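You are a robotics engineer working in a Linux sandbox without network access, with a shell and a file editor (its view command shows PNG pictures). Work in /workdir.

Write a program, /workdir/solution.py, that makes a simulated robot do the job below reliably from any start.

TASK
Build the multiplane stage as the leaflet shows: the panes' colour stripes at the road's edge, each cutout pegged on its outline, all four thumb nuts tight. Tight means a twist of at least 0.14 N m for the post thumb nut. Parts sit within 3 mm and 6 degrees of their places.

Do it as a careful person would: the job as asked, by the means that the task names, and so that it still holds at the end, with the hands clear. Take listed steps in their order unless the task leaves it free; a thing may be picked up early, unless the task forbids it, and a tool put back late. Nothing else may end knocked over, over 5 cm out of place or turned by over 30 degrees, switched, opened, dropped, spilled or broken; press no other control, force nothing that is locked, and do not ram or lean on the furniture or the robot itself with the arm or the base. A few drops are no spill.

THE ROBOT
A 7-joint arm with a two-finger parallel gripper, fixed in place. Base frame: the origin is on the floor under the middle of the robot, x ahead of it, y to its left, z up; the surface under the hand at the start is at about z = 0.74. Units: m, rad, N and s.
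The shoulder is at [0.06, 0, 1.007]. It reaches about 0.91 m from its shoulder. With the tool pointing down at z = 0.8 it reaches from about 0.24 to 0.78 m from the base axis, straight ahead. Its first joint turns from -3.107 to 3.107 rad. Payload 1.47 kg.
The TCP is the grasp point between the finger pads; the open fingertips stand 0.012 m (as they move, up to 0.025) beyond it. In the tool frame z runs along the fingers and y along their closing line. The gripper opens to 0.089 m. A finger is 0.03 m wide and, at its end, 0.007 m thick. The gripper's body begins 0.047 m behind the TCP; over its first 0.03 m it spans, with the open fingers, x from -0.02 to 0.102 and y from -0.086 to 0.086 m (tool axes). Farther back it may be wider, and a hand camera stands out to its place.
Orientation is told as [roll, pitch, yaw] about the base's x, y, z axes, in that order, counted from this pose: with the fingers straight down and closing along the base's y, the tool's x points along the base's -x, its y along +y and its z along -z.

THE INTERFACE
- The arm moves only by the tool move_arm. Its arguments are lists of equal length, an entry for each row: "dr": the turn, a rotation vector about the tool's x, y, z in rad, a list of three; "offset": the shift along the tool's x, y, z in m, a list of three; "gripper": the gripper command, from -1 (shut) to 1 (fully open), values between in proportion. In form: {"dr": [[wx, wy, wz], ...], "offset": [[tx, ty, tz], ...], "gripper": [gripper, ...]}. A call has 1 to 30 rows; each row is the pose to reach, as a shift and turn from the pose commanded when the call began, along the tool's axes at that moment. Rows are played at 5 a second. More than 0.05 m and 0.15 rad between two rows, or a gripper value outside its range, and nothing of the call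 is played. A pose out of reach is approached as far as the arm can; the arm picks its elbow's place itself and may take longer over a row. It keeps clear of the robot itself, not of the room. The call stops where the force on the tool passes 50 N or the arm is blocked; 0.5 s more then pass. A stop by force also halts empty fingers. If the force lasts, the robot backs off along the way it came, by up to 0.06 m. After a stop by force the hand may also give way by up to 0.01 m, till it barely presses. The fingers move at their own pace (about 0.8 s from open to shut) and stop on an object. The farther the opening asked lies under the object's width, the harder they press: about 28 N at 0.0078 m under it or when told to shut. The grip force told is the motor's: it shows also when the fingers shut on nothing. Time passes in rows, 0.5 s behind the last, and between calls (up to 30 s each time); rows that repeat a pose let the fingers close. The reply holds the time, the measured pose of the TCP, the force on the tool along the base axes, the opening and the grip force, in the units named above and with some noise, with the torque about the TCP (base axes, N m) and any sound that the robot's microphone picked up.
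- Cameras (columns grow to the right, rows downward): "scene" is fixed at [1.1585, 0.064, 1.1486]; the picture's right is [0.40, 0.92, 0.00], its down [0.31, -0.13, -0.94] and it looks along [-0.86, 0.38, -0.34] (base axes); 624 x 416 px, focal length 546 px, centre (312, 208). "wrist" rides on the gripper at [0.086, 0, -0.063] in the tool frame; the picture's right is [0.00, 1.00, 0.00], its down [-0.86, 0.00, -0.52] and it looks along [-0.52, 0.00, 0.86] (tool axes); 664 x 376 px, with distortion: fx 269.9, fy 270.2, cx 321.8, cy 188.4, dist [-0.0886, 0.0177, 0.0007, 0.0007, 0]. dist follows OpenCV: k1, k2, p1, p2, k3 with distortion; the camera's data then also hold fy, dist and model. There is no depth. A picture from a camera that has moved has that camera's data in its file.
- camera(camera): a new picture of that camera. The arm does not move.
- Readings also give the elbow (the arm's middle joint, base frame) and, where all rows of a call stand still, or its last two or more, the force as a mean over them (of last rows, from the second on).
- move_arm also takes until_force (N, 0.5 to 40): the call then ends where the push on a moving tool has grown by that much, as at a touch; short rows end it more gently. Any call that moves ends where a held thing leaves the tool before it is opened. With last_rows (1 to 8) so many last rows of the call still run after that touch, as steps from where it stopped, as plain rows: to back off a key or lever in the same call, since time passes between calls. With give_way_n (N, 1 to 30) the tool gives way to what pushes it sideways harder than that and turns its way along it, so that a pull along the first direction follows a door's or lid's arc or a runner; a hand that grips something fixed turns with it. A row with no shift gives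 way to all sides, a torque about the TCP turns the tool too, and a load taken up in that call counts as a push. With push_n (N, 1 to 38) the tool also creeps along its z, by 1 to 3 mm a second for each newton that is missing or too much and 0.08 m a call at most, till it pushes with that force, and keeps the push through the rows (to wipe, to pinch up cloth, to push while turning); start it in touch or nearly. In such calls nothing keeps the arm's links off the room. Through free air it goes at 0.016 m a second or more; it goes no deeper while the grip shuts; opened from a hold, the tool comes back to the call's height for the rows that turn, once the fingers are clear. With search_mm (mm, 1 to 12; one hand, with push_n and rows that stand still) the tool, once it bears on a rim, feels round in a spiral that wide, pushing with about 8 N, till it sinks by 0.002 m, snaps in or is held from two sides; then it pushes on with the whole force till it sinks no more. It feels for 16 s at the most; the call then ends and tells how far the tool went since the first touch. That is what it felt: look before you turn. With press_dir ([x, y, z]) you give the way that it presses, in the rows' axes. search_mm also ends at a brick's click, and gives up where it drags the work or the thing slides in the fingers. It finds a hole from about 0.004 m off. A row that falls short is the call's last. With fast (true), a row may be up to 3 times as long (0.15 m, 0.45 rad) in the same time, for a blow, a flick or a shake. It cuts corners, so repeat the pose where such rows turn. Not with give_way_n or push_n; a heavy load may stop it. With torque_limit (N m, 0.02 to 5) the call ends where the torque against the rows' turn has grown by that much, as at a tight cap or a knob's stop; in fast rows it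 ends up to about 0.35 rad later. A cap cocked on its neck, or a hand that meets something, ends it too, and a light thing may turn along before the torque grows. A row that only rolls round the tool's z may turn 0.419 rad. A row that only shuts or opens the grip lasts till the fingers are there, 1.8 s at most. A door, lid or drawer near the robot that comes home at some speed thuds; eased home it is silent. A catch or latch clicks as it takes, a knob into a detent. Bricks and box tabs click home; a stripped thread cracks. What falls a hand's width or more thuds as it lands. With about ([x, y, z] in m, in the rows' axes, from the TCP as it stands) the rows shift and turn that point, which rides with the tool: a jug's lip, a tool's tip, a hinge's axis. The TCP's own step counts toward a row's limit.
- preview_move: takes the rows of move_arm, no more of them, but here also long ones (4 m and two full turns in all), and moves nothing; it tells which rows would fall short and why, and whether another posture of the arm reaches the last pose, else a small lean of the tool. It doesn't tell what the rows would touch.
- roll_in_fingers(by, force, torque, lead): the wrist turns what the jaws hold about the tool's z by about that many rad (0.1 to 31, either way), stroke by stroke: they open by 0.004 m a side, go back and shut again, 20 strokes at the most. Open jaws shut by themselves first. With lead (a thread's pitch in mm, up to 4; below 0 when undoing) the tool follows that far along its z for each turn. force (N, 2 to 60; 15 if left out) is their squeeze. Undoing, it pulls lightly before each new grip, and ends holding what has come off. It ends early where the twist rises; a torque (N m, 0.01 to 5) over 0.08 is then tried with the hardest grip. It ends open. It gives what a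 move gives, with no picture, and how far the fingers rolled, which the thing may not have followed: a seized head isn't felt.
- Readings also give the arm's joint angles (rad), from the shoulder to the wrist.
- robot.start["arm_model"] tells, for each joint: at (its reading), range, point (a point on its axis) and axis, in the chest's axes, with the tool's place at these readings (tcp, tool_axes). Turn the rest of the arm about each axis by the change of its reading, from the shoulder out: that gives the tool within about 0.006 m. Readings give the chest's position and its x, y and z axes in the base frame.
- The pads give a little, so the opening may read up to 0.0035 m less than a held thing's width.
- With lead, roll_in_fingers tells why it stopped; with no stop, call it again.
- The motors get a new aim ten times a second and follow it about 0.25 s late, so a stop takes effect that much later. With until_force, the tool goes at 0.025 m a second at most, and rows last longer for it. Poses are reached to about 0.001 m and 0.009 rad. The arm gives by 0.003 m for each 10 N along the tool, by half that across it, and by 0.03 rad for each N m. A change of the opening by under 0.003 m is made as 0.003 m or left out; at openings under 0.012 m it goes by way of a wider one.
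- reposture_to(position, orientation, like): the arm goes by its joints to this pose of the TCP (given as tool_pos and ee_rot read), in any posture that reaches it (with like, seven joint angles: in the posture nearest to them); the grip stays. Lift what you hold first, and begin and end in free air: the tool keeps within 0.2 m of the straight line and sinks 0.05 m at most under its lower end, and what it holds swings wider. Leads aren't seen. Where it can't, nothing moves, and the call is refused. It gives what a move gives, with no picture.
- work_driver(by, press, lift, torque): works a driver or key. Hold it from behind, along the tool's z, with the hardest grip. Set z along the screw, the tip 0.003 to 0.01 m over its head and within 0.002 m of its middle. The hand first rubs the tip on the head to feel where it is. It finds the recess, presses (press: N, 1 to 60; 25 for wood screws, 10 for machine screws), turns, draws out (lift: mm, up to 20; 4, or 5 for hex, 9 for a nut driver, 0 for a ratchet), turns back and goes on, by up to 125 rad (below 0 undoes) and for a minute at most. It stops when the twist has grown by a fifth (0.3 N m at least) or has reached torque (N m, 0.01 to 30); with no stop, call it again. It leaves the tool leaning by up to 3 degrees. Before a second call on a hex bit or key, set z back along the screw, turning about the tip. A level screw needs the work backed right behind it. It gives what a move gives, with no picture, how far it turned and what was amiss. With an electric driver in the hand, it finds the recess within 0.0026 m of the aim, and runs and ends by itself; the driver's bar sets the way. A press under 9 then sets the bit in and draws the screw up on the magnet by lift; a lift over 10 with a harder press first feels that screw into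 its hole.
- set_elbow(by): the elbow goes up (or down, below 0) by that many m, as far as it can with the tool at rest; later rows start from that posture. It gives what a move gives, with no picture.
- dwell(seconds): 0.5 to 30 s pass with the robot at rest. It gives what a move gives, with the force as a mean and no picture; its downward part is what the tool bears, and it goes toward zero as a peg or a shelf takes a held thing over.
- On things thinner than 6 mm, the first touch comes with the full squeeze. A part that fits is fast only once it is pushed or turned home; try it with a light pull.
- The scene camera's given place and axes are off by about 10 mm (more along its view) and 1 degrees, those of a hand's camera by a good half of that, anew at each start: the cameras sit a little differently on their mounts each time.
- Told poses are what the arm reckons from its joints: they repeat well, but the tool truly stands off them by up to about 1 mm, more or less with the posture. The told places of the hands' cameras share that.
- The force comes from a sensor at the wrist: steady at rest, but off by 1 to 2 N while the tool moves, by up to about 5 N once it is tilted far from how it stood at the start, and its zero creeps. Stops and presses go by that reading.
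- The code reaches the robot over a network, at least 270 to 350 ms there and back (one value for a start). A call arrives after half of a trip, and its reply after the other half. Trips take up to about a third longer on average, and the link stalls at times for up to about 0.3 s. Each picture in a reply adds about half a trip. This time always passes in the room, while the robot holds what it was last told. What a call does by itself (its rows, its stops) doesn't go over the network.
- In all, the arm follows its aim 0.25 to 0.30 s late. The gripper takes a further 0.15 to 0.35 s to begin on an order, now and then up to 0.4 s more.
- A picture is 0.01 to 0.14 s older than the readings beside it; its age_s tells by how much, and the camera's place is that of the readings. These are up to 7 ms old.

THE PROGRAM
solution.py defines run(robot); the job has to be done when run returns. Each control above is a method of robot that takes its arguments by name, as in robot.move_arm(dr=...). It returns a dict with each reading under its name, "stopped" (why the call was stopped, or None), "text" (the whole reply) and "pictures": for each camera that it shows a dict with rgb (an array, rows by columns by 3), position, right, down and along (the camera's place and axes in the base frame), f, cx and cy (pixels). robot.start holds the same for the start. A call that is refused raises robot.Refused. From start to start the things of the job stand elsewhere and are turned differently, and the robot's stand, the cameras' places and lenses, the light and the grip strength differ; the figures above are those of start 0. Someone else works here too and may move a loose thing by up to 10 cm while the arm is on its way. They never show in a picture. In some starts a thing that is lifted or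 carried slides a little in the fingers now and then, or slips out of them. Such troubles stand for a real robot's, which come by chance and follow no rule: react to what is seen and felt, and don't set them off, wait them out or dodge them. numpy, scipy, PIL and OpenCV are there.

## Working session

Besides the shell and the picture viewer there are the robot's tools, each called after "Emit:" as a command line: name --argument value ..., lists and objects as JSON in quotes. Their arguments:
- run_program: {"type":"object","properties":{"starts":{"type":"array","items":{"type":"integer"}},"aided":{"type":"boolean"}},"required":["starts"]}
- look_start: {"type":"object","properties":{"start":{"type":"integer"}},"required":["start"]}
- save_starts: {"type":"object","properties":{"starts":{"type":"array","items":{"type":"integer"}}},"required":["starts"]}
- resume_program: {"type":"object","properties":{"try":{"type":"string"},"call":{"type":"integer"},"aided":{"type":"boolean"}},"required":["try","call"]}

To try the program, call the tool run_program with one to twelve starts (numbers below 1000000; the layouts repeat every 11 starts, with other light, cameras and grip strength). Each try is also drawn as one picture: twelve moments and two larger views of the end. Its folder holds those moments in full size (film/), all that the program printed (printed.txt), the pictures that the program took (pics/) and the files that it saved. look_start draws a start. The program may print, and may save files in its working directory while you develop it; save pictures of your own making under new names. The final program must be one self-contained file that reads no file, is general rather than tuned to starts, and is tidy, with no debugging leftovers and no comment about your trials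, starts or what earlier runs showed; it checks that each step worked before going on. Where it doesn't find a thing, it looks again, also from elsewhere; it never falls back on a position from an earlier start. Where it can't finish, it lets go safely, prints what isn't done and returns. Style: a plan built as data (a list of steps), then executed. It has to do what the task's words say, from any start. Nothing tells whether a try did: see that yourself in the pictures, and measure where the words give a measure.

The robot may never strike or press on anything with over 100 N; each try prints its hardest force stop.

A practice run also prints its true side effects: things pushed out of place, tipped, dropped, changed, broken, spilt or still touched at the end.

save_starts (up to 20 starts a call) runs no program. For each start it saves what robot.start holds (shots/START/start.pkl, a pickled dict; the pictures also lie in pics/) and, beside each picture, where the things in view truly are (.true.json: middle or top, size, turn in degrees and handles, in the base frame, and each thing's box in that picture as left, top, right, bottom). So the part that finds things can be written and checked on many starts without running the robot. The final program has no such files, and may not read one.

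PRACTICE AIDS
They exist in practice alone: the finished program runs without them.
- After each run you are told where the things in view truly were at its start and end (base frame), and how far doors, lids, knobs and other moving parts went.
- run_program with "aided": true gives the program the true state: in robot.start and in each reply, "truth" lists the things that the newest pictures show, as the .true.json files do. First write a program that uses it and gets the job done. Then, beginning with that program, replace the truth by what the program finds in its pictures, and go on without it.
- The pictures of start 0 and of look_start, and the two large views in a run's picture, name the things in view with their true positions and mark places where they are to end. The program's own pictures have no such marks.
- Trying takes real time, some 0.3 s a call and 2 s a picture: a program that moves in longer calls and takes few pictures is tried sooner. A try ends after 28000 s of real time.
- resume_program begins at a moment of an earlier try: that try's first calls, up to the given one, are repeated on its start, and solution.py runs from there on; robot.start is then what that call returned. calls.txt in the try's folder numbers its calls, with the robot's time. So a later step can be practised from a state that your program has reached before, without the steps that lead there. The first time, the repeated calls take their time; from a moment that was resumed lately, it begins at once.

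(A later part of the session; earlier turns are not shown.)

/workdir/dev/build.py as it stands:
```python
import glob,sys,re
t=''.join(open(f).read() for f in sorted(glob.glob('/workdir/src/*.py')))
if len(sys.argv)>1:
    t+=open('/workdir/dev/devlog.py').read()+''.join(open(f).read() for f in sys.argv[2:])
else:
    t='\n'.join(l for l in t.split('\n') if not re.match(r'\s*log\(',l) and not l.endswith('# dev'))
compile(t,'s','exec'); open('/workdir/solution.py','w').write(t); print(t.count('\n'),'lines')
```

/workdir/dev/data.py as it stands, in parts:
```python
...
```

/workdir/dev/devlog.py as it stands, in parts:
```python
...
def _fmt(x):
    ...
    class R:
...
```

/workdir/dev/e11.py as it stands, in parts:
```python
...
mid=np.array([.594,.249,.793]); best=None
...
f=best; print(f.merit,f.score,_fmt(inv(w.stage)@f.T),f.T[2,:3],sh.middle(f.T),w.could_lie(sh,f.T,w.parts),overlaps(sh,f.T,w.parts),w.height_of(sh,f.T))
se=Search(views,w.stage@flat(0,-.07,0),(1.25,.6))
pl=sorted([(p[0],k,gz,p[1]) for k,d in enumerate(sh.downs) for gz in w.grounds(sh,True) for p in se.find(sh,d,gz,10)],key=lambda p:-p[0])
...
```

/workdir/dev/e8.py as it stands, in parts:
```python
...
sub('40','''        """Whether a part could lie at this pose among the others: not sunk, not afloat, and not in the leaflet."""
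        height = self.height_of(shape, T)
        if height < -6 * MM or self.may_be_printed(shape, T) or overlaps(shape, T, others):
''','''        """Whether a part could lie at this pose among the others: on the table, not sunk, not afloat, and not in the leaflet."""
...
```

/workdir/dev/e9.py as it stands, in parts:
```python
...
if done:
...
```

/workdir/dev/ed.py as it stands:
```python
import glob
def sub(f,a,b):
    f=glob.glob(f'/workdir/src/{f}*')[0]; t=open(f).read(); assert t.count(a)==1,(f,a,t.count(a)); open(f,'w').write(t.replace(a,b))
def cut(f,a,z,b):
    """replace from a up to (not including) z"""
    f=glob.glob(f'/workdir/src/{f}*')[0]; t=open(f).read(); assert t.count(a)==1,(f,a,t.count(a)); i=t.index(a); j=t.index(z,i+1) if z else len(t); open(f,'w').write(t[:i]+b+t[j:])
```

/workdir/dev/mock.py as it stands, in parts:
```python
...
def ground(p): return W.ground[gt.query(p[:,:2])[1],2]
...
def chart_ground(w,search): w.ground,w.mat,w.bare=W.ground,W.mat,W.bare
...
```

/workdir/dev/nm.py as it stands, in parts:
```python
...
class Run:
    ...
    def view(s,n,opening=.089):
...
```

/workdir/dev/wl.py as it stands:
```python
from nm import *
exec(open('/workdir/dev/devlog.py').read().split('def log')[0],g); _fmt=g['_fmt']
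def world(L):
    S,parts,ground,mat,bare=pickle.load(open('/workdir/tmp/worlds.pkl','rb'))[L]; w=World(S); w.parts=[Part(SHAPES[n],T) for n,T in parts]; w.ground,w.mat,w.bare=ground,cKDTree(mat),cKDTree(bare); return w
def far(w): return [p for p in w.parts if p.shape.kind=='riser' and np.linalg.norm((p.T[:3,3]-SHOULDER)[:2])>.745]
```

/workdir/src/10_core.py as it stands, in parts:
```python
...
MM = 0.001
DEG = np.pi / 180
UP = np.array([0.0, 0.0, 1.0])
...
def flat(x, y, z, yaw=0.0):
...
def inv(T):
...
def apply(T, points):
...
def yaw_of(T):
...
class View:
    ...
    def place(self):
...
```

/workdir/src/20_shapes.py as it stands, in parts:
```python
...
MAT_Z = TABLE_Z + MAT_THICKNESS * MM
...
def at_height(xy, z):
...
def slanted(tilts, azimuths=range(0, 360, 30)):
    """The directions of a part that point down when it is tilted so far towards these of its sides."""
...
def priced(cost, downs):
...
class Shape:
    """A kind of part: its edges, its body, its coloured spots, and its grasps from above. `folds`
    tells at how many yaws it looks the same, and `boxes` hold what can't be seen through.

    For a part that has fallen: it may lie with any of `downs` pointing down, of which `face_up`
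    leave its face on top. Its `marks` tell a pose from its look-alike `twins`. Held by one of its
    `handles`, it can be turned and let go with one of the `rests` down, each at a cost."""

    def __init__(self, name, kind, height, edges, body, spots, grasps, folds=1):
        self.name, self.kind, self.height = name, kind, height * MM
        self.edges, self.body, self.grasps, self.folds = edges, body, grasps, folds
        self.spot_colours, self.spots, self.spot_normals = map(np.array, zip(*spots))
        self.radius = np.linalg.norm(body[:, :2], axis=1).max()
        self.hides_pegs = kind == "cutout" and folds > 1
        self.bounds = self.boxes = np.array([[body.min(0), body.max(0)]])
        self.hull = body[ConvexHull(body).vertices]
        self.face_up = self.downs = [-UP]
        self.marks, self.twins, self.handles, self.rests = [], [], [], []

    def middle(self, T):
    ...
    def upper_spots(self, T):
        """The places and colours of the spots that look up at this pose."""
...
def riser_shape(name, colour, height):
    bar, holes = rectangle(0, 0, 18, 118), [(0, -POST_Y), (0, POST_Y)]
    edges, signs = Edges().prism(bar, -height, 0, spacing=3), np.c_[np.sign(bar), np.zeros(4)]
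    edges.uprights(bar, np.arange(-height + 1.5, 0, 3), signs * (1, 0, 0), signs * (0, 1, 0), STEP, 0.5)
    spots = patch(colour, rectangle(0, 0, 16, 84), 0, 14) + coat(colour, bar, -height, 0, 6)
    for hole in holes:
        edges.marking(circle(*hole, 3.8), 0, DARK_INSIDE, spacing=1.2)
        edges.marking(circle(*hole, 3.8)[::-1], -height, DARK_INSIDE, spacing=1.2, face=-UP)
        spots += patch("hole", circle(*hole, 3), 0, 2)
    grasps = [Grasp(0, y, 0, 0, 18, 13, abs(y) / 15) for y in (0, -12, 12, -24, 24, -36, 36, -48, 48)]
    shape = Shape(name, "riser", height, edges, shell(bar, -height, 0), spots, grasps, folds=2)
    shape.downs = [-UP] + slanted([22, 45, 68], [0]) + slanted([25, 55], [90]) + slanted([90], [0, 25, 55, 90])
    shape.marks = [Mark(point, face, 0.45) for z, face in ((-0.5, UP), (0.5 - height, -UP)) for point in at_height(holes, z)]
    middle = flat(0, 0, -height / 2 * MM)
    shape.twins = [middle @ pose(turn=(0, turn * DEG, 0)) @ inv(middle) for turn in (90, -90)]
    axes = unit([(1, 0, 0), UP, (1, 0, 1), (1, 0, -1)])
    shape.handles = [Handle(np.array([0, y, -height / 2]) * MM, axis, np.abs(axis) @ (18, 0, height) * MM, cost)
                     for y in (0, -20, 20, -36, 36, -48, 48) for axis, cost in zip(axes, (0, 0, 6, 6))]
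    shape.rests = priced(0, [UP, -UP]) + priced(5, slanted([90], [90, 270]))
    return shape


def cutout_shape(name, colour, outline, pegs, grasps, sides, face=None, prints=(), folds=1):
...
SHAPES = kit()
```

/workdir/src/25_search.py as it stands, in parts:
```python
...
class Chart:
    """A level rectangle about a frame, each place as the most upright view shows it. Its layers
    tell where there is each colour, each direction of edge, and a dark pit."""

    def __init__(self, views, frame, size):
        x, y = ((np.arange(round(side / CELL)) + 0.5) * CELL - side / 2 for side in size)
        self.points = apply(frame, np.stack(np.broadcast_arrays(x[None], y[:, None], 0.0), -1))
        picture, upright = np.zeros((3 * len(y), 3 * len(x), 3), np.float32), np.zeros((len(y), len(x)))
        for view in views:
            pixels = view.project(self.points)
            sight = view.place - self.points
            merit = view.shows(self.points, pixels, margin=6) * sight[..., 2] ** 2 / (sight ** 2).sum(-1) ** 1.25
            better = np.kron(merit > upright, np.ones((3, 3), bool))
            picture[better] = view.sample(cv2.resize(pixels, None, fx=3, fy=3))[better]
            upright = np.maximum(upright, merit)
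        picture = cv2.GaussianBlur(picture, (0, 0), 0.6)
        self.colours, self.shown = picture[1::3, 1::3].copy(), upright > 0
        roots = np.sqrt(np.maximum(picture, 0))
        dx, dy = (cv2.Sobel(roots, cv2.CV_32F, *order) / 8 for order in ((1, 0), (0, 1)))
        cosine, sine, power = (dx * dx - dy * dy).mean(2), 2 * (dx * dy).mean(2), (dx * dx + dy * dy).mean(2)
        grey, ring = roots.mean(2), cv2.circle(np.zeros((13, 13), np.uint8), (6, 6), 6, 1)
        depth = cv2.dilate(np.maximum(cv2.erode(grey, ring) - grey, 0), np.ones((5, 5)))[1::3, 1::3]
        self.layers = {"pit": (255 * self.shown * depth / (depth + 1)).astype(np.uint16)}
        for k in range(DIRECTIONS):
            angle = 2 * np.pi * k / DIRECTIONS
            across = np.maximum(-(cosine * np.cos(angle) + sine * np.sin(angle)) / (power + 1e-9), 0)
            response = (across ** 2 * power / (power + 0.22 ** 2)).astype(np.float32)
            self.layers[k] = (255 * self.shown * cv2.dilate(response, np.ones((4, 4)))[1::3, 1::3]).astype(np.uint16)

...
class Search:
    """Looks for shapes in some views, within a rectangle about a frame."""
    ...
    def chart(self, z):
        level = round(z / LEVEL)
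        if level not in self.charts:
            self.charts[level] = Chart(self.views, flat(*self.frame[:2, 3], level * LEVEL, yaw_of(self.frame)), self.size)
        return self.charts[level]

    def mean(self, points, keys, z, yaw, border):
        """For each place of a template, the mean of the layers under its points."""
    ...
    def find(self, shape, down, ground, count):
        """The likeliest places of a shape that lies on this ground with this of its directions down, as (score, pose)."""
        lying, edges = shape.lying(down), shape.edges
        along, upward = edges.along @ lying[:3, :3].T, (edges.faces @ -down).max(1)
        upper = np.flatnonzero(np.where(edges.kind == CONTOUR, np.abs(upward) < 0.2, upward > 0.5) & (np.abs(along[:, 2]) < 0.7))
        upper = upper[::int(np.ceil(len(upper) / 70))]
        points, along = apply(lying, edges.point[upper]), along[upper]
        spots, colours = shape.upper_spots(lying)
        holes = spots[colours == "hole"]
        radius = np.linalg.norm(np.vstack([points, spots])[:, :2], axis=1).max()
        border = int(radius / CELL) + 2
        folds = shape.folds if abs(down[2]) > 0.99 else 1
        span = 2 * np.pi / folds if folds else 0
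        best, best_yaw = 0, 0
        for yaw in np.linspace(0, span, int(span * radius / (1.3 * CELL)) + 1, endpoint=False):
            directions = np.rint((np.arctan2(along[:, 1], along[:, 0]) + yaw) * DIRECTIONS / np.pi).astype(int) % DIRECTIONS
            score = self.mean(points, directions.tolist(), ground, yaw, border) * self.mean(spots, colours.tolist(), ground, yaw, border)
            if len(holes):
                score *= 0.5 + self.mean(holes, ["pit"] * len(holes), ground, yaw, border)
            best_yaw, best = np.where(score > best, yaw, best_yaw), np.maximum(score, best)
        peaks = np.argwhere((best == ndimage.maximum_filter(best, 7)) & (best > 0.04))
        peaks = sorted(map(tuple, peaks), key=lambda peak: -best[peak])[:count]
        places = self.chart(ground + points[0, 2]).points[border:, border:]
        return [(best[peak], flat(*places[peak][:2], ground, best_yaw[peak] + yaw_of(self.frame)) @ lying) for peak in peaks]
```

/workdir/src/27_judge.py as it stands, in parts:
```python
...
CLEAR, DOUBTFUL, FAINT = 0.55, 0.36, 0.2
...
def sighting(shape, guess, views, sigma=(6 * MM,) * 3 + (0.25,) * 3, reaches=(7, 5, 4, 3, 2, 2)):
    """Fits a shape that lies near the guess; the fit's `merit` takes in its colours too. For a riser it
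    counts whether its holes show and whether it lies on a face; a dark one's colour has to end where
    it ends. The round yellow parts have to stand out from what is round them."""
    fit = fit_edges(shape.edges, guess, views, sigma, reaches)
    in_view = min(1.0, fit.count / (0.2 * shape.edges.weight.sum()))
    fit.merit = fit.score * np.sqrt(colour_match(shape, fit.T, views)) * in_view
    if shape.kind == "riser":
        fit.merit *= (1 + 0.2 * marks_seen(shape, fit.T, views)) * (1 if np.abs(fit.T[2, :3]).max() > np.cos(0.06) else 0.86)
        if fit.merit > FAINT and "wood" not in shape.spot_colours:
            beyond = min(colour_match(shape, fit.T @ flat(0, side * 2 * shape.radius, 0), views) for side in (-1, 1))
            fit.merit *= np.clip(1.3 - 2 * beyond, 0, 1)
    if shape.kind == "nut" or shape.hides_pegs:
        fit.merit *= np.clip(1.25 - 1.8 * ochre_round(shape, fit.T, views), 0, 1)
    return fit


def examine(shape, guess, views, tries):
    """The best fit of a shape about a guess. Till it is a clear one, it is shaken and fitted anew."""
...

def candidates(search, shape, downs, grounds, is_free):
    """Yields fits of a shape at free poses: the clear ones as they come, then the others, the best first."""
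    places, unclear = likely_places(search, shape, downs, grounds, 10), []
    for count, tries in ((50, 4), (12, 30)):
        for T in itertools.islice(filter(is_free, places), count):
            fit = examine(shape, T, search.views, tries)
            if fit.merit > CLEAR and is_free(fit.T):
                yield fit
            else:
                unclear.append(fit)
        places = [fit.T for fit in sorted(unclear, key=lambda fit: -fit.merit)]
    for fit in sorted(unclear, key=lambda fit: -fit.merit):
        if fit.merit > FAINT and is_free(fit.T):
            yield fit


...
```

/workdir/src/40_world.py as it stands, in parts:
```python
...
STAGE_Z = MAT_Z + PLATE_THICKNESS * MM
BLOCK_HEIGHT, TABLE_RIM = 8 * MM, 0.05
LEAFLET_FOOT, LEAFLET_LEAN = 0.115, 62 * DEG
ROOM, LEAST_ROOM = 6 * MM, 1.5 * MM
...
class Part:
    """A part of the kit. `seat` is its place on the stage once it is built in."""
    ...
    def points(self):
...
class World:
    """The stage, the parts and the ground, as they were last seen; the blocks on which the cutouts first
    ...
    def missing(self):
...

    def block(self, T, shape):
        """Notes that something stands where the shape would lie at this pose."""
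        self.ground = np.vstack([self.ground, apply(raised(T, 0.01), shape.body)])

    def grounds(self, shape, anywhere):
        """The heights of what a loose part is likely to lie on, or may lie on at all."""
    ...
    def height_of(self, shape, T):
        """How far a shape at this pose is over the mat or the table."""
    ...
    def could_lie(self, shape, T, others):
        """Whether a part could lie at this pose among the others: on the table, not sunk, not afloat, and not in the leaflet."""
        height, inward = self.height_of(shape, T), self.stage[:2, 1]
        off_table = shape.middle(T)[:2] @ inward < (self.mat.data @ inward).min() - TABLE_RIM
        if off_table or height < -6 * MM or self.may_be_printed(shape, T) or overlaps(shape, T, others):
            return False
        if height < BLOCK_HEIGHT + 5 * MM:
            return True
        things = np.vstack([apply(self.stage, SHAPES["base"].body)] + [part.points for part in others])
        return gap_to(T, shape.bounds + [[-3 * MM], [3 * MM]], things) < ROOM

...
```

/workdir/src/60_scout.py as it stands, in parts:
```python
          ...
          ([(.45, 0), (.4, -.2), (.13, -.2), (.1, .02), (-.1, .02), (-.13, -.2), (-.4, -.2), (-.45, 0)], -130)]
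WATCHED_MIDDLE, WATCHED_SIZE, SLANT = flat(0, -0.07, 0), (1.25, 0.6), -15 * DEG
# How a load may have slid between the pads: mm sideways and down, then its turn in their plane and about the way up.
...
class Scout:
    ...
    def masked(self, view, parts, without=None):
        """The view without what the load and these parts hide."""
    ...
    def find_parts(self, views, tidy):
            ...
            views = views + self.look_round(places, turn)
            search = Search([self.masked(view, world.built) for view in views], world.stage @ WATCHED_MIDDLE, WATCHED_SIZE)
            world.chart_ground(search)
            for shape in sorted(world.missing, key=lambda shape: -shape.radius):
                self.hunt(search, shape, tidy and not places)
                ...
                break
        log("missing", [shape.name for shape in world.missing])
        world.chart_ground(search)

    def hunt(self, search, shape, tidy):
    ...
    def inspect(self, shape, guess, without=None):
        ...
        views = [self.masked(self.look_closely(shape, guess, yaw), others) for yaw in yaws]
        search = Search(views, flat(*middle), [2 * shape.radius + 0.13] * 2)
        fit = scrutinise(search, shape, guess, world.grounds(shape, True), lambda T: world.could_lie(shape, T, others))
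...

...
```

```bash
cd /workdir/dev; export OMP_NUM_THREADS=1; python - <<'E'
from ed import *
sub('20','''    tells at how many yaws it looks the same, and `boxes` hold what can't be seen through.
''','''    tells at how many yaws it looks the same, and `boxes` hold what can't be seen through. Its colour
    must not run on to the points `beyond` it, as that of a floor board or a long shadow does.
''')
sub('20','''        self.marks, self.twins, self.handles, self.rests = [], [], [], []
''','''        self.marks, self.twins, self.handles, self.rests, self.beyond = [], [], [], [], np.zeros((0, 3))
''')
sub('20','''    shape.rests = priced(0, [UP, -UP]) + priced(5, slanted([90], [90, 270]))
''','''    shape.rests = priced(0, [UP, -UP]) + priced(5, slanted([90], [90, 270]))
    if colour != "wood":
        shape.beyond = at_height([(0, y) for y in (-82, -74, 74, 82)], -height / 2)
''')
sub('25','''        holes = spots[colours == "hole"]
        radius = np.linalg.norm(np.vstack([points, spots])[:, :2], axis=1).max()
''','''        holes, beyond = spots[colours == "hole"], np.maximum(apply(lying, shape.beyond), (-1, -1, 0))
        radius = np.linalg.norm(np.vstack([points, spots, beyond])[:, :2], axis=1).max()
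''')
sub('25','''            best_yaw, best = np.where(''','''            if len(beyond) and abs(down[1]) < 0.9:
                score *= 1 - self.mean(beyond, [shape.spot_colours[0]] * len(beyond), ground, yaw, border)
            best_yaw, best = np.where(''')
sub('27','''        if fit.merit > FAINT and "wood" not in shape.spot_colours:''','''        if fit.merit > FAINT and len(shape.beyond):''')
sub('60','''flat(*middle), [2 * shape.radius + 0.13] * 2)''','''flat(*middle), [2.6 * shape.radius + 0.13] * 2)''')
sub('60','''flat(0, -0.07, 0), (1.25, 0.6)''','''flat(0, -0.07, 0), (1.28, 0.6)''')
sub('20','''slanted([90], [0, 25, 55, 90])''','''slanted([90], [0, 20, 38, 58, 90])''')
sub('20','''slanted([25, 55], [90])''','''slanted([20, 38, 58], [90])''')
E
timeout 200 python e11.py | head -8; timeout 280 python e9.py 028_start1002 1 'medium riser' 585,587,589,591,593,595,597 6; tail -3 ../tmp/o4.txt | cut -c1-400
```

```text
0.5776931458903685 0.805633766619774 <32.1 -75.5 32.1 y-25.3 t97.4> [ 0.7968  0.5904 -0.1284] [0.593  0.2494 0.7921] True False 0.0007547154551973412
960 225 [np.float32(0.64), np.float32(0.61), np.float32(0.54), np.float32(0.45), np.float32(0.44), np.float32(0.42), np.float32(0.41), np.float32(0.4), np.float32(0.39), np.float32(0.38)]
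463 0.30 [ 0.53  0.85 -0.  ] 0.846 <27.5 -77.5 141.7 y-138.1 t90.0> False
545 0.25 [ 0.79  0.62 -0.  ] 0.750 <30.5 -74.5 33.7 y156.2 t90.0> True
796 0.19 [ 0.    0.62 -0.79] 0.790 <69.5 -89.5 86.7 y-153.8 t38.0> False
801 0.19 [ 0.37  0.   -0.93] 0.790 <39.5 -74.5 57.1 y-178.6 t22.0> True
821 0.19 [ 0.    0.62 -0.79] 0.800 <72.5 -89.5 96.7 y-150.8 t38.0> False
822 0.19 [ 0.    0.85 -0.53] 0.820 <27.5 -98.5 124.3 y-169.7 t58.0> False
0.41 0.62 <-374.8 -274.6 28.9 y-113.4 t54.4> [-0.71 -0.39  0.58] 45s
  grip 7.30323816880061 g0,-48/999 f1 l-28 d14 47s
0.37 0.55 <7.9 -280.9 15.4 y-71.5 t52.3> [-0.73  0.31  0.61] 47s
0.35 0.50 <60.8 4.7 69.0 y-179.7 t90.5> [-1.   -0.   -0.01] 47s
0.35 0.53 <11.2 -282.6 12.6 y-75.5 t52.4> [-0.75  0.25  0.61] 47s
Stopped, because no medium riser was found. Not done: medium riser, medium riser, green pane, tree, house, low riser, low riser, purple pane, ramp, cat, thumb nut, thumb nut, thumb nut, thumb nut.
t 965 cpu 102 troubles ['the sun slipped out of the fingers', 'no medium riser was found', 'no medium riser was found', 'no medium riser was found', 'no medium riser was found', 'no medium riser was found', 'no medium riser was found', 'no medium riser was found', 'no medium riser was found', 'no medium riser was found', 'no medium riser was found']
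   drops 1 hits {'medium riser': 29}
```

```bash
cd /workdir/dev; export OMP_NUM_THREADS=1; cat > e12.py <<'E'
from wl import *
for L in range(11):
    w=world(L); I=inv(w.stage); m=apply(I,np.c_[w.mat.data,np.zeros(len(w.mat.data))]); b=apply(I,np.c_[w.bare.data,np.zeros(len(w.bare.data))])
    h,e=np.histogram(b[:,1],np.arange(-.372,-.2,.006)); print(L,w.stage[:2,3].round(3),round(yaw_of(w.stage)/DEG),m[:,:2].min(0).round(3),m[:,:2].max(0).round(3),'edge %.3f'%e[np.argmax(h>150)],'part %.3f'%min(apply(I,p.points)[:,1].min() for p in w.parts), '%.3f'%min(apply(I,p.shape.middle(p.T))[1] for p in w.parts))
E
python e12.py; sed -n 20,58p mock.py | cut -c1-220; ls ../tmp/m10_5; grep -v "lower\|hold\|stage\|entered\|home" ../tmp/m10_5/log.txt | sed -n '/TAKE sun/,+30p' | cut -c1-150 | head -40
```

```text
0 [0.301 0.52 ] 0 [-0.362 -0.234] [0.364 0.081] edge -0.372 part -0.254 -0.197
1 [0.614 0.333] -45 [-0.362 -0.231] [0.361 0.081] edge -0.372 part -0.251 -0.220
2 [0.448 0.521] 0 [-0.359 -0.231] [0.361 0.081] edge -0.372 part -0.266 -0.249
3 [0.351 0.57 ] 0 [-0.363 -0.231] [0.36  0.081] edge -0.372 part -0.262 -0.244
4 [ 0.671 -0.001] -90 [-0.36  -0.231] [0.36  0.081] edge -0.366 part -0.270 -0.211
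5 [0.349 0.521] 0 [-0.363 -0.231] [0.36  0.081] edge -0.372 part -0.258 -0.225
6 [0.35 0.52] 0 [-0.362 -0.231] [0.361 0.081] edge -0.372 part -0.268 -0.249
7 [0.3  0.57] 0 [-0.363 -0.231] [0.36  0.081] edge -0.372 part -0.274 -0.256
8 [ 0.469 -0.299] -90 [-0.363 -0.231] [0.363 0.081] edge -0.372 part -0.241 -0.201
9 [0.351 0.57 ] 0 [-0.362 -0.231] [0.364 0.081] edge -0.372 part -0.272 -0.248
10 [0.35  0.521] 0 [-0.363 -0.231] [0.36  0.081] edge -0.372 part -0.260 -0.243
    if s is not None: return p.T[2,3]-s[2,3]-(.006 if p.shape.kind=='nut' else 0)
    pts=p.points
    if p.shape.kind=='pane' and np.linalg.norm(p.T[:2,3]-S[:2,3])<.03: return pts[:,2].min()-S[2,3]-.088
    return (pts[:,2]-ground(pts)).min()
def settle(p):
    if seat_near(p) is not None or p.shape.kind=='pane': p.T=raised(p.T,-floor_gap(p)); return
    sh=p.shape; down=-p.T[2,:3]; t=tilt_of(p.T)/DEG
    if sh.kind=='riser': opts=[s*e for e in np.eye(3) for s in (1,-1)]
    elif sh.kind=='nut': opts=[-UP] if t<62 else [UP] if t>118 else [unit(down*(1,1,0))]
    else: opts=sh.face_up if t<76 else [UP] if t>104 else [unit(down*(1,1,0))]
    new=max(opts,key=lambda o:o@down); a=p.T[:3,:3]@new; m=sh.middle(p.T)
    T=pose(m,unit(np.cross(a,-UP)+1e-12)*np.arccos(np.clip(-a[2],-1,1)))@pose(-m)@p.T; p.T=T; sink(p)
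def drop(p):
    sh=p.shape; xy=apply(inv(S),p.T[:3,3])[:2]
    for k in range(3000):
        q=xy+rng.normal(0,.02+k*3e-4,2)
        down={'pane':[-UP],'riser':[-UP]*2+slanted([90],[0]),'nut':[-UP]*7+[UP]+slanted([90],[0])*2,'cutout':sh.face_up[1:]*3+[UP]*3+slanted([90],[-90])}[sh.kind]
        p.T=S@flat(*q,0,rng.uniform(0,7))@sh.lying(down[rng.integers(len(down))]); sink(p); pts=p.points
        oth=np.vstack([apply(S,SHAPES['base'].body)]+[o.points for o in W.besides(p)]+([W.ground[W.ground[:,2]>MAT_Z+MM]] if sh.kind!='pane' else []))
        if cKDTree(oth[:,:2]).query(pts[:,:2])[0].min()>.004 and -.25<q[1]<.09: break
    g['log']('MOCK DROP',sh.name,inv(S)@p.T); R.drops+=1
class Robot:
    class Refused(Exception): pass
    def __init__(s):
        s.T=pose((.0325,.4981,1.0158),FINGERS_DOWN); s.op=.0888; s.clock=0; s.held=None; s.fuse=None; s.drops=0; s.hits=Counter(); s.turn={}; s.tw=0
        s.start=s.camera(); s.start['pictures']['scene']=s.start['pictures']['wrist']
    def reply(s,stop=None,text='',**k):
        return dict(clock=s.clock,tool_pos=list(s.T[:3,3]),ee_rot=list(Rotation.from_matrix(s.T[:3,:3]@FINGERS_DOWN).as_euler('xyz')),opening=s.op,ft_force=[0,0,0],ft_torque=(-s.T[:3,2]*s.tw).tolist(),grasp_force=0,stopp
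                    **{'joint angles':[bearing(s.T[:3,3]-HAND_LENGTH*s.T[:3,2]),0,0,1.8,0,1.2,wrist_pose(s.T)[1]]},**k)
    def camera(s,camera=None):
        C=s.T@MOUNT; s.clock+=.5
        return s.reply(pictures={'wrist':dict(rgb=np.zeros((376,664,3),np.uint8),position=C[:3,3],right=C[:3,0],down=C[:3,1],along=C[:3,2],f=270.,cx=322,cy=188)})
    def dwell(s,seconds): return s.reply()
    def grip(s,w):
        if s.held and w>s.op+MM: p=s.held[0]; s.held=None; s.tw=0; p in s.turn or settle(p)
        if w<s.op and not s.held:
            b=g['_B']['b']; tip=apply(s.T,(0,0,.02)); want=b.world.failures[-1]
            cands=[p for p in W.parts if any(want[1].grasp is x for x in p.shape.grasps+p.shape.handles)]
            p=min(cands,key=lambda p:np.linalg.norm(p.points-tip,axis=1).min())
log.txt
 382 p0 TAKE sun <-95.0 -247.1 -2.5 y-178.6 t38.8> g0,0/165 f0 l-20 d6
 385 p0 refit sun 0.716 0.8 0.8 [0.0 0.0 -0.6 0.0 0.0 0.0] tilt 38.8
 387 p0 refit sun 0.716 0.8 0.8 [0.0 0.0 -0.6 0.0 0.0 0.0] tilt 38.8
 392 p0 gripped 0.0305 0.032 [-0.0 0.0 -0.0 0.0 0.0 -0.0]
 396 p0 PUT DOWN <163.3 -54.7 4.0 y135.0 t21.0>
 396 p0 MOCK DROP sun <-61.6 -217.3 3.4 y24.4 t20.6>
 398 p0 off aim [-0.1 0.1 0.9 -72.7 -16.0 -187.0] 
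 398 p0 TROUBLE the sun slipped out of the fingers
 416 p0 relocate [0.8, 0.8] [0.0 0.0 0.0 0.0 0.0 0.0]
 416 p0 found sun 0.716 <-61.6 -217.3 3.4 y24.4 t20.6>
 437 p0 INSPECT sun 0.716 0.8 0 <-61.6 -217.3 3.4 y24.4 t20.6>
 462 p0 missing ['medium riser', 'low riser']
 462 p0 STEP sun(36,32) 1.77
 462 p0 TAKE sun <-61.6 -217.3 3.4 y24.4 t20.6> g0,0/29 f0 l10 d6
 466 p0 refit sun 0.716 0.8 0.8 [0.0 0.0 0.0 0.0 0.0 0.0] tilt 20.5
 468 p0 refit sun 0.716 0.8 0.8 [0.0 0.0 0.0 0.0 0.0 0.0] tilt 20.5
 473 p0 gripped 0.0305 0.032 [0.0 -0.0 0.0 -0.0 -0.0 0.0]
 477 p0 PUT DOWN <166.8 -55.7 4.7 y-0.0 t21.0>
 488 p0 put down at 0.0015
 515 p0 INSPECT sun 0.716 0.8 0 <165.7 -56.0 3.3 y28.2 t20.5>
 515 p0 STEP sun(36,32) 1.12
 515 p0 TAKE sun <165.7 -56.0 3.3 y1.8 t20.5> g0,0/150 f1 l-10 d6
 521 p0 refit sun 0.716 0.8 0.8 [0.0 0.0 0.0 -0.0 -0.0 -0.0] tilt 20.6
 523 p0 refit sun 0.716 0.8 0.8 [0.0 0.0 0.0 0.0 0.0 0.0] tilt 20.6
 529 p0 gripped 0.0305 0.032 [-0.0 0.0 -0.0 -0.0 -0.0 -0.0]
 532 p0 INSERT sun(36,32) 0.00103
 536 p0 pane 0.8 [0.0 0.0 -0.0 0.0 -0.0 -0.0]
 553 p0 seated? sun 0.716 0.8 [-0.0 -0.0 0.0 0.0 0.0 0.0]
 553 p0 STEP cloud(-29,31) 2.54
 553 p0 TAKE cloud <74.9 -123.2 6.1 y-0.0 t0.0> g0,0/90 f1 l0 d6 gap7
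 556 p0 refit cloud 0.716 0.8 0.8 [0.0 0.0 0.0 0.0 0.0 0.0] tilt 0
```

```bash
cd /workdir/dev; export OMP_NUM_THREADS=1; python - <<'E'
from ed import *
sub('25','''    """A level rectangle about a frame, each place as the most upright view shows it. Its layers
    tell where there is each colour, each direction of edge, and a dark pit."""

    def __init__(self, views, frame, size):''','''    """A level rectangle about a frame, each place as the most upright view shows it. Its layers tell
    where there is each colour, each direction of edge, and a dark pit; `where` picks the places that count."""

    def __init__(self, views, frame, size, where=None):''')
sub('25','''picture[1::3, 1::3].copy(), upright > 0
''','''picture[1::3, 1::3].copy(), (upright > 0) & (where(self.points) if where else True)
''')
sub('25','''    def __init__(self, views, frame, size):
        self.views, self.frame, self.size, self.charts = views, frame, size, {}
''','''    def __init__(self, views, frame, size, where=None):
        self.views, self.frame, self.size, self.where, self.charts = views, frame, size, where, {}
''')
sub('25','''yaw_of(self.frame)), self.size)''','''yaw_of(self.frame)), self.size, self.where)''')
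sub('40','8 * MM, 0.05\n','8 * MM, 0.04\n')
sub('40','''    def block(self, T, shape):''','''    def over_table(self, points):
        """Whether points are on this side of the table's near edge, which runs along the mat's."""
        inward = self.stage[:2, 1]
        return points[..., :2] @ inward > (self.mat.data @ inward).min() - TABLE_RIM

    def block(self, T, shape):''')
sub('40','''        height, inward = self.height_of(shape, T), self.stage[:2, 1]
        off_table = shape.middle(T)[:2] @ inward < (self.mat.data @ inward).min() - TABLE_RIM
        if off_table or height < -6 * MM or self.may''','''        height = self.height_of(shape, T)
        if height < -6 * MM or not self.over_table(shape.middle(T)) or self.may''')
sub('60','''            search = Search([self.masked(view, world.built) for view in views], world.stage @ WATCHED_MIDDLE, WATCHED_SIZE)
            world.chart_ground(search)
''','''            ground = Search([self.masked(view, world.built) for view in views], world.stage @ WATCHED_MIDDLE, WATCHED_SIZE)
            world.chart_ground(ground)
            search = Search(ground.views, ground.frame, ground.size, world.over_table)
''')
sub('60','''world.missing])
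        world.chart_ground(search)
''','''world.missing])
        world.chart_ground(ground)
''')
sub('60','''[2.6 * shape.radius + 0.13] * 2)''','''[2.6 * shape.radius + 0.13] * 2, world.over_table)''')
sub('60','''(1.28, 0.6)''','''(1.28, 0.62)''')
E
sed -i 's/(1.25,.6))/WATCHED_SIZE,w.over_table)/' e9.py e11.py; grep -n "colour_match" mock.py | cut -c1-200;  (timeout 200 python e11.py | head -5 > ../tmp/o5.txt &) ; timeout 280 python e9.py 028_start1002 1 'medium riser' 585,587,589,591,593,595,597 6; cat ../tmp/o5.txt
```

```text
107:g.update(fit_edges=fit,colour_match=lambda *a:.8,marks_seen=lambda *a:0.,ochre_round=lambda *a:0.,Chart=C); Search.find=find; World.chart_ground=chart_ground
0.39 0.55 <57.6 -3.7 95.1 y129.1 t111.7> [-0.67 -0.64 -0.37] 49s
  grip 6.91898440930381 g0,-48/999 f0 l0 d14 52s
0.35 0.51 <60.8 4.8 69.0 y-179.7 t90.5> [-1.    0.   -0.01] 52s
0.35 0.50 <60.7 4.8 69.1 y-179.7 t90.1> [-1.  0. -0.] 52s
0.27 0.40 <74.0 -1.7 75.1 y0.1 t90.8> [-1.   -0.   -0.01] 52s
0.5776931458903685 0.805633766619774 <32.1 -75.5 32.1 y-25.3 t97.4> [ 0.7968  0.5904 -0.1284] [0.593  0.2494 0.7921] True False 0.0007547154551973412
960 256 [np.float32(0.67), np.float32(0.58), np.float32(0.45), np.float32(0.42), np.float32(0.41), np.float32(0.39), np.float32(0.37), np.float32(0.36), np.float32(0.35), np.float32(0.35)]
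23 0.62 [ 0.  1. -0.] 0.820 <27.5 -63.5 120.5 y-79.0 t90.0> False
369 0.31 [ 0.53  0.85 -0.  ] 0.846 <27.5 -78.5 141.7 y-138.1 t90.0> False
402 0.30 [ 0.53  0.85 -0.  ] 0.790 <24.5 -78.5 85.3 y-148.0 t90.0> True
```

```bash
cd /workdir/dev; export OMP_NUM_THREADS=1; python - <<'E'
from ed import *
sub('27','((50, 4), (12, 30))','((110, 4), (12, 30))')
E
sed -i 's/colour_match=lambda \*a:.8/colour_match=lambda sh,T,v:.8*(sh.kind!="riser" or any(p.shape is sh and np.linalg.norm(p.T[:3,3]-T[:3,3])<.03 for p in W.parts))/' mock.py; (timeout 500 python mock.py 10 5 0.1 > ../tmp/o4.txt 2>&1 &); timeout 280 python e9.py 028_start1002 1 'medium riser' 585,587,589,591,593,595,597 6
```

```text
0.39 0.55 <57.6 -3.7 95.1 y129.1 t111.7> [-0.67 -0.64 -0.37] 57s
  grip 6.91898440930381 g0,-48/999 f0 l0 d14 59s
0.37 0.58 <-356.2 -277.8 21.0 y-104.1 t59.5> [-0.83 -0.23  0.51] 59s
0.35 0.51 <60.8 4.8 69.0 y-179.7 t90.5> [-1.    0.   -0.01] 59s
0.35 0.50 <60.7 4.8 69.1 y-179.7 t90.1> [-1.  0. -0.] 59s
```

```bash
cd /workdir/dev; export OMP_NUM_THREADS=1; python - <<'E'
from ed import *
sub('27','((110, 4), (12, 30))','((80, 4), (12, 30))')
sub('27','''def candidates(search''','''def thinned(places):
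    """Yields the poses, but only the first few about any one spot."""
    kept = []
    for T in places:
        if sum(np.linalg.norm((T - other)[:2, 3]) < 0.03 for other in kept) < 6:
            kept.append(T)
            yield T


def candidates(search''')
sub('27','itertools.islice(filter(is_free, places), count):','itertools.islice(thinned(filter(is_free, places)), count):')
E
timeout 280 python e9.py 028_start1002 1 'medium riser' 585,587,589,591,593,595,597 6; tail -3 ../tmp/o4.txt | cut -c1-300
```

```text
0.39 0.55 <57.6 -3.7 95.1 y129.1 t111.7> [-0.67 -0.64 -0.37] 53s
  grip 6.91898440930381 g0,-48/999 f0 l0 d14 55s
0.37 0.58 <-356.2 -277.8 21.0 y-104.1 t59.5> [-0.83 -0.23  0.51] 55s
0.35 0.51 <60.8 4.8 69.0 y-179.7 t90.5> [-1.    0.   -0.01] 55s
0.35 0.50 <60.7 4.8 69.1 y-179.7 t90.1> [-1.  0. -0.] 55s
The stage is built and its four nuts are tight.
t 1518 cpu 122 troubles ['the sun slipped out of the fingers', 'the low riser slipped out of the fingers']
   drops 2 hits {}
```

```bash
cd /workdir/dev; export OMP_NUM_THREADS=1; cat >> e11.py <<'E'
from itertools import islice
fl=list(thinned(p[3] for p in free)); print('thinned',len(fl))
for i,T in enumerate(fl):
    if np.linalg.norm(sh.middle(T)[:2]-mid[:2])<.035:
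        f=examine(sh,T,views,4); print(i,_fmt(inv(w.stage)@T),T[2,:3].round(2),'%.2f %.2f'%(f.merit,f.score),_fmt(inv(w.stage)@f.T))
lying=sh.lying(slanted([90],[38])[0]); sp,c=sh.upper_spots(lying); print(len(sp))
E
timeout 200 python e11.py | tail -12; python rv.py full 028_start1002:585 591
```

```text
thinned 139
64 <24.5 -78.5 85.3 y-148.0 t90.0> [-0.53 -0.85  0.  ] 0.12 0.21 <27.3 -77.3 85.8 y-149.1 t94.1>
67 <24.5 -78.5 95.3 y-143.0 t90.0> [-0.53 -0.85  0.  ] 0.12 0.28 <30.1 -76.5 96.4 y-135.8 t100.3>
85 <39.5 -75.5 83.7 y-47.6 t90.0> [-0.79 -0.62 -0.  ] 0.10 0.23 <35.5 -71.8 83.6 y-53.5 t85.5>
92 <30.5 -75.5 33.7 y156.2 t90.0> [-0.79 -0.62 -0.  ] 0.59 0.81 <32.1 -75.5 32.1 y154.7 t97.3>
107 <39.5 -75.5 57.1 y-178.6 t22.0> [-0.37  0.    0.93] 0.10 0.21 <40.6 -75.3 55.0 y-179.7 t26.7>
112 <54.5 -75.5 29.1 y-2.7 t22.0> [-0.37  0.    0.93] 0.09 0.17 <55.3 -72.7 23.6 y-2.2 t0.6>
113 <24.5 -60.5 94.3 y-82.8 t58.0> [-0.   -0.85  0.53] 0.09 0.21 <28.5 -62.3 96.9 y-78.1 t54.2>
117 <54.5 -75.5 27.5 y177.3 t0.0> [0. 0. 1.] 0.09 0.18 <55.3 -72.8 23.0 y177.7 t1.0>
126 <57.5 -75.5 17.1 y-0.0 t22.0> [-0.37  0.    0.93] 0.10 0.20 <56.9 -73.4 16.1 y0.2 t0.4>
130 <60.5 -63.5 75.7 y98.5 t38.0> [-0.   -0.62  0.79] 0.06 0.16 <59.4 -65.4 72.6 y97.3 t42.3>
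23
```

View /workdir/tmp/a.png

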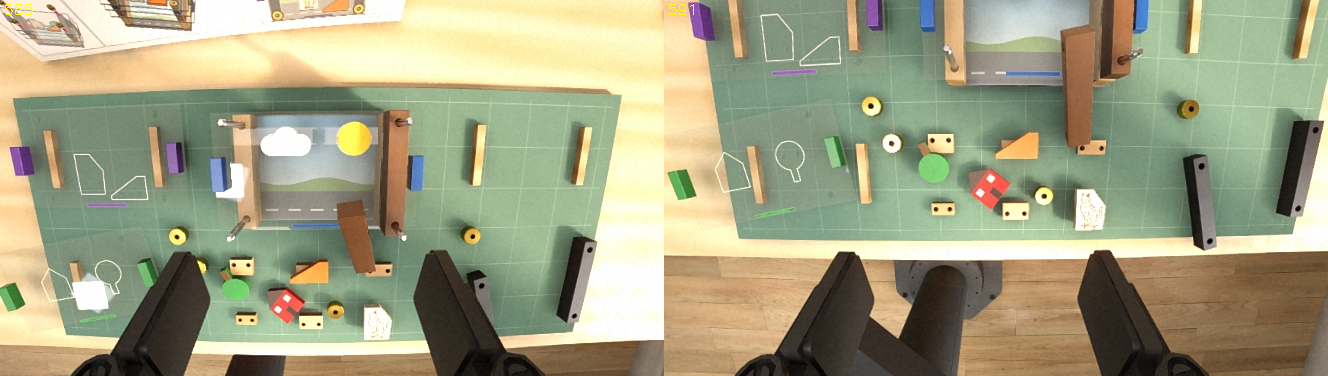

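```bash
cd /workdir/dev; export OMP_NUM_THREADS=1; python - <<'E'
from ed import *
sub('27','((80, 4), (12, 30))','((140, 4), (12, 30))')
E
cat > e13.py <<'E'
from wl import *
import time
for r in sys.argv[1:]:
    s=int(r.split('start')[1]); w0=world(s%11); S=w0.stage; R=Run(r,(S[0,3],S[1,3],yaw_of(S)/DEG)); t=time.time()
    views=[R.view(n) for n in R.ns[6:14]]; views=[v for v in views if v.place[2]>1.0]
    w=World(R.stage); gr=Search(views,w.stage@WATCHED_MIDDLE,WATCHED_SIZE); w.chart_ground(gr); se=Search(views,gr.frame,gr.size,w.over_table); out=[]
    for sh in sorted(w.missing,key=lambda s:-s.radius):
        for k,f in enumerate(candidates(se,sh,sh.face_up,w.grounds(sh,False),lambda T:w.could_lie(sh,T,w.parts))):
            d=min(np.linalg.norm(p.shape.middle(p.T)-sh.middle(f.T)) for p in w0.parts if p.shape is sh)
            if f.merit<.55 or d>.008: out.append('%s %.2f%s'%(sh.name,f.merit,' WRONG %.0f'%(d*1000) if d>.008 else ''))
            if d<=.008: w.parts.append(Part(sh,f.T))
            if not w.missing[sh] or k>6: break
    print(s,len(views),'%.0fs'%(time.time()-t),out,'MISSING' if w.missing else '',[s.name for s in w.missing],flush=True)
E
(timeout 250 python e13.py 028_start100{0,1,2,3,4,5} > ../tmp/o1.txt 2>&1 &); timeout 250 python e13.py 028_start100{6,7,8,9} 028_start101{0,1}; sleep 5; cat ../tmp/o1.txt
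```

```text
1006 7 10s []  []
1007 8 20s [] MISSING ['blue pane']
1008 7 12s []  []
1009 7 9s []  []
1010 7 14s ['thumb nut 0.55']  []
1011 7 12s []  []
1000 7 11s []  []
1001 7 9s []  []
1002 7 23s ['tall riser 0.43']  []
1003 7 30s ['purple pane 0.54', 'house 0.49', 'thumb nut 0.54', 'thumb nut 0.52', 'thumb nut 0.51']  []
1004 7 9s []  []
```

```bash
cd /workdir/dev; export OMP_NUM_THREADS=1; cat ../tmp/o1.txt | tail -1; python - <<'E'
from wl import *
from wl import _fmt
w0=world(6); S=w0.stage; R=Run('028_start1007',(S[0,3],S[1,3],0)); print(R.ns[:20],[ _fmt(inv(S)@p.T) for p in w0.parts if p.shape.name=='blue pane'])
for n in R.ns[5:18]: v=R.view(n); print(n,apply(inv(S),v.place).round(2),end='; ')
E
```

```text
1004 7 9s []  []
[0, 1, 5, 7, 10, 12, 16, 19, 21, 24, 26, 29, 31, 34, 37, 39, 47, 51, 65, 70] ['<352.1 17.9 -1.9 y178.9 t7.6>']
12 [-0.03  0.12  0.2 ]; 16 [-0.01  0.    0.24]; 19 [0.   0.04 0.31]; 21 [-0.27  0.04  0.31]; 24 [-0.28 -0.11  0.31]; 26 [-0.05 -0.11  0.31]; 29 [ 0.17 -0.11  0.31]; 31 [ 0.36 -0.12  0.31]; 34 [0.28 0.03 0.31]; 37 [ 0.21 -0.01  0.21]; 39 [ 0.21 -0.01  0.13]; 47 [ 0.21 -0.01  0.22]; 51 [-0.15  0.01  0.13]; 
```

```bash
cd /workdir/dev; export OMP_NUM_THREADS=1; python - <<'E'
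from wl import *
from wl import _fmt
w0=world(6); S=w0.stage; R=Run('028_start1007',(S[0,3],S[1,3],0)); print(R.score,R.gain)
for ns in ([19,21,24,26,29,31,34],[16,19,21,24,26,29,31,34]):
  views=[R.view(n) for n in ns]; sh=SHAPES['blue pane']
  w=World(R.stage); gr=Search(views,w.stage@WATCHED_MIDDLE,WATCHED_SIZE); w.chart_ground(gr); se=Search(views,gr.frame,gr.size,w.over_table)
  for s,T in se.find(sh,-UP,MAT_Z+.008,4):
    f=examine(sh,T,views,4); print('%.2f'%s,_fmt(inv(w.stage)@T),w.could_lie(sh,T,[]),'%.2f %.2f'%(f.merit,f.score),_fmt(inv(w.stage)@f.T),w.could_lie(sh,f.T,[]),w.height_of(sh,f.T))
  for k,f in zip(range(3),candidates(se,sh,sh.face_up,w.grounds(sh,False),lambda T:w.could_lie(sh,T,w.parts))): print('  ',f.merit,_fmt(inv(w.stage)@f.T))
E
cat ../tmp/o1.txt | tail -1
```

```text
0.8272234001868171 0.9301753640174866
0.21 <351.5 17.5 1.5 y177.9 t0.0> True 0.26 0.45 <352.9 18.1 -1.7 y179.0 t2.4> True 0.0023722481757949554
0.10 <162.5 35.5 1.5 y171.4 t0.0> True 0.08 0.18 <160.3 32.4 -3.9 y173.6 t5.2> True -0.005655090282829289
0.09 <162.5 17.5 1.5 y180.0 t0.0> True 0.12 0.22 <161.2 18.0 5.4 y-179.2 t4.2> True 0.003930388168780552
0.08 <165.5 -6.5 1.5 y19.3 t0.0> True 0.08 0.16 <166.6 -8.5 -2.7 y15.8 t11.4> False -0.014963214643185951
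   0.5954967985517569 <351.8 18.0 -2.3 y179.0 t7.7>
   0.2581873903980285 <352.9 18.1 -1.7 y179.0 t2.4>
0.21 <351.5 17.5 1.5 y177.9 t0.0> True 0.28 0.37 <352.6 18.8 -10.8 y178.7 t4.1> False -0.007784255777847138
0.10 <162.5 35.5 1.5 y171.4 t0.0> True 0.08 0.18 <160.1 32.3 -3.7 y173.6 t5.0> True -0.00533343352310145
0.10 <159.5 17.5 1.5 y180.0 t0.0> True 0.10 0.23 <159.0 18.3 1.8 y-178.9 t2.0> True 0.004304971018176507
0.08 <165.5 -9.5 1.5 y19.3 t0.0> True 0.06 0.15 <166.2 -10.4 1.6 y18.4 t4.8> True -0.0017508076493045754
1005 7 9s []  []
```

```bash
cd /workdir; export OMP_NUM_THREADS=1; pkill -f mock.py; python dev/build.py; python tmp/unused.py; cp solution.py tmp/solution_v2.py; diff tmp/solution_v1.py solution.py | grep '^>' | cut -c1-150 | head -90
```

```text
2274 lines
undefined set()
139 0
>     tells at how many yaws it looks the same, and `boxes` hold what can't be seen through. Its colour
>     must not run on to the points `beyond` it, as that of a floor board or a long shadow does.
>         self.marks, self.twins, self.handles, self.rests, self.beyond = [], [], [], [], np.zeros((0, 3))
>     shape.downs = [-UP] + slanted([22, 45, 68], [0]) + slanted([20, 38, 58], [90]) + slanted([90], [0, 20, 38, 58, 90])
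>     axes = unit([(1, 0, 0), UP, (1, 0, 1), (1, 0, -1)])
>     shape.handles = [Handle(np.array([0, y, -height / 2]) * MM, axis, np.abs(axis) @ (18, 0, height) * MM, cost)
>                      for y in (0, -20, 20, -36, 36, -48, 48) for axis, cost in zip(axes, (0, 0, 6, 6))]
>     if colour != "wood":
>         shape.beyond = at_height([(0, y) for y in (-82, -74, 74, 82)], -height / 2)
>     "wood": [(223, 186, 139), (248, 212, 152)], "brown": [(144, 107, 84), (172, 114, 70)],
>     "black": [(62, 61, 61), (98, 96, 96), (88, 76, 68)],
>     """A level rectangle about a frame, each place as the most upright view shows it. Its layers tell
>     where there is each colour, each direction of edge, and a dark pit; `where` picks the places that count."""
>     def __init__(self, views, frame, size, where=None):
>         self.colours, self.shown = picture[1::3, 1::3].copy(), (upright > 0) & (where(self.points) if where else True)
>     def __init__(self, views, frame, size, where=None):
>         self.views, self.frame, self.size, self.where, self.charts = views, frame, size, where, {}
>             self.charts[level] = Chart(self.views, flat(*self.frame[:2, 3], level * LEVEL, yaw_of(self.frame)), self.size, self.where)
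>         holes, beyond = spots[colours == "hole"], np.maximum(apply(lying, shape.beyond), (-1, -1, 0))
>         radius = np.linalg.norm(np.vstack([points, spots, beyond])[:, :2], axis=1).max()
>             if len(beyond) and abs(down[1]) < 0.9:
>                 score *= 1 - self.mean(beyond, [shape.spot_colours[0]] * len(beyond), ground, yaw, border)
>     """Fits a shape that lies near the guess; the fit's `merit` takes in its colours too. For a riser it
>     counts whether its holes show and whether it lies on a face; a dark one's colour has to end where
>     it ends. The round yellow parts have to stand out from what is round them."""
>         if fit.merit > FAINT and len(shape.beyond):
>             beyond = min(colour_match(shape, fit.T @ flat(0, side * 2 * shape.radius, 0), views) for side in (-1, 1))
>             fit.merit *= np.clip(1.3 - 2 * beyond, 0, 1)
> def thinned(places):
>     """Yields the poses, but only the first few about any one spot."""
>     kept = []
>     for T in places:
>         if sum(np.linalg.norm((T - other)[:2, 3]) < 0.03 for other in kept) < 6:
>             kept.append(T)
>             yield T
> 
> 
>     for count, tries in ((140, 4), (12, 30)):
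>         for T in itertools.islice(thinned(filter(is_free, places)), count):
> BLOCK_HEIGHT, TABLE_RIM = 8 * MM, 0.04
>     """The stage, the parts and the ground, as they were last seen; the blocks on which the cutouts first
>     stood; where which grips have failed, and where a close look has lately shown that a part is not."""
>         self.ground, self.mat, self.bare, self.stands = np.zeros((0, 3)), None, None, []
>     def over_table(self, points):
>         """Whether points are on this side of the table's near edge, which runs along the mat's."""
>         inward = self.stage[:2, 1]
>         return points[..., :2] @ inward > (self.mat.data @ inward).min() - TABLE_RIM
> 
>         """Whether a part could lie at this pose among the others: on the table, not sunk, not afloat, and not in the leaflet."""
>         if height < -6 * MM or not self.over_table(shape.middle(T)) or self.may_be_printed(shape, T) or overlaps(shape, T, others):
>         cost += abs(skew) > 40
>         if grip.way.skew:
>             pivot = apply(self.T, grip.way.grasp.point)
>             swung = flat(*pivot, grip.way.skew) @ flat(*-pivot) @ self.T
>             if gap_to(swung, self.shape.bounds + np.outer((3 * MM, -3 * MM), UP), self.others) == 0:
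>                 return np.inf
>     things = [world.ground[world.ground[:, 2] > MAT_Z + MM], apply(world.stage, SHAPES["base"].body)] + world.stands
> WATCHED_MIDDLE, WATCHED_SIZE, SLANT = flat(0, -0.07, 0), (1.28, 0.62), -15 * DEG
>         self.world.stands = [apply(part.T, guide_points(part.shape)) for part in self.world.parts if part.shape.kind == "cutout"]
>             ground = Search([self.masked(view, world.built) for view in views], world.stage @ WATCHED_MIDDLE, WATCHED_SIZE)
>             world.chart_ground(ground)
>             search = Search(ground.views, ground.frame, ground.size, world.over_table)
>         world.chart_ground(ground)
>         search = Search(views, flat(*middle), [2.6 * shape.radius + 0.13] * 2, world.over_table)
>         fit = slid if slid.score > fit.score + 0.1 + 0.4 * np.linalg.norm(difference(slid.T, kept.T)[3:]) else fit
>         """Draws the hand away, and counts the part as built in if it is seen in its seat. A second
>         view, from another side, shows whether a cutout is all the way down."""
>         world, shape, T = self.world, part.shape, self.world.stage @ seat
>         views = [self.arm.look()]
>         if shape.kind == "cutout":
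>             yaw = min(self.open_sides(T[:3, 3]), key=lambda yaw: np.cos(yaw - tool_yaw(self.arm.aim)))
>             views.append(self.look_at(T[:3, 3], yaw, 0.2, SLANT))
>         views = [self.masked(view, [other for other in world.built if other.seat[2, 3] >= seat[2, 3] - MM]) for view in views]
>         fit = sighting(shape, T, views, (1.5 * MM, 1.5 * MM, 2 * MM if len(views) > 1 else 0.7 * MM, 0.01, 0.01, 0.04), (5, 4, 3, 2, 2))
>         if fit.merit < DOUBTFUL and fit.score < CLEAR or not is_in_seat(shape, fit.T, T):
```

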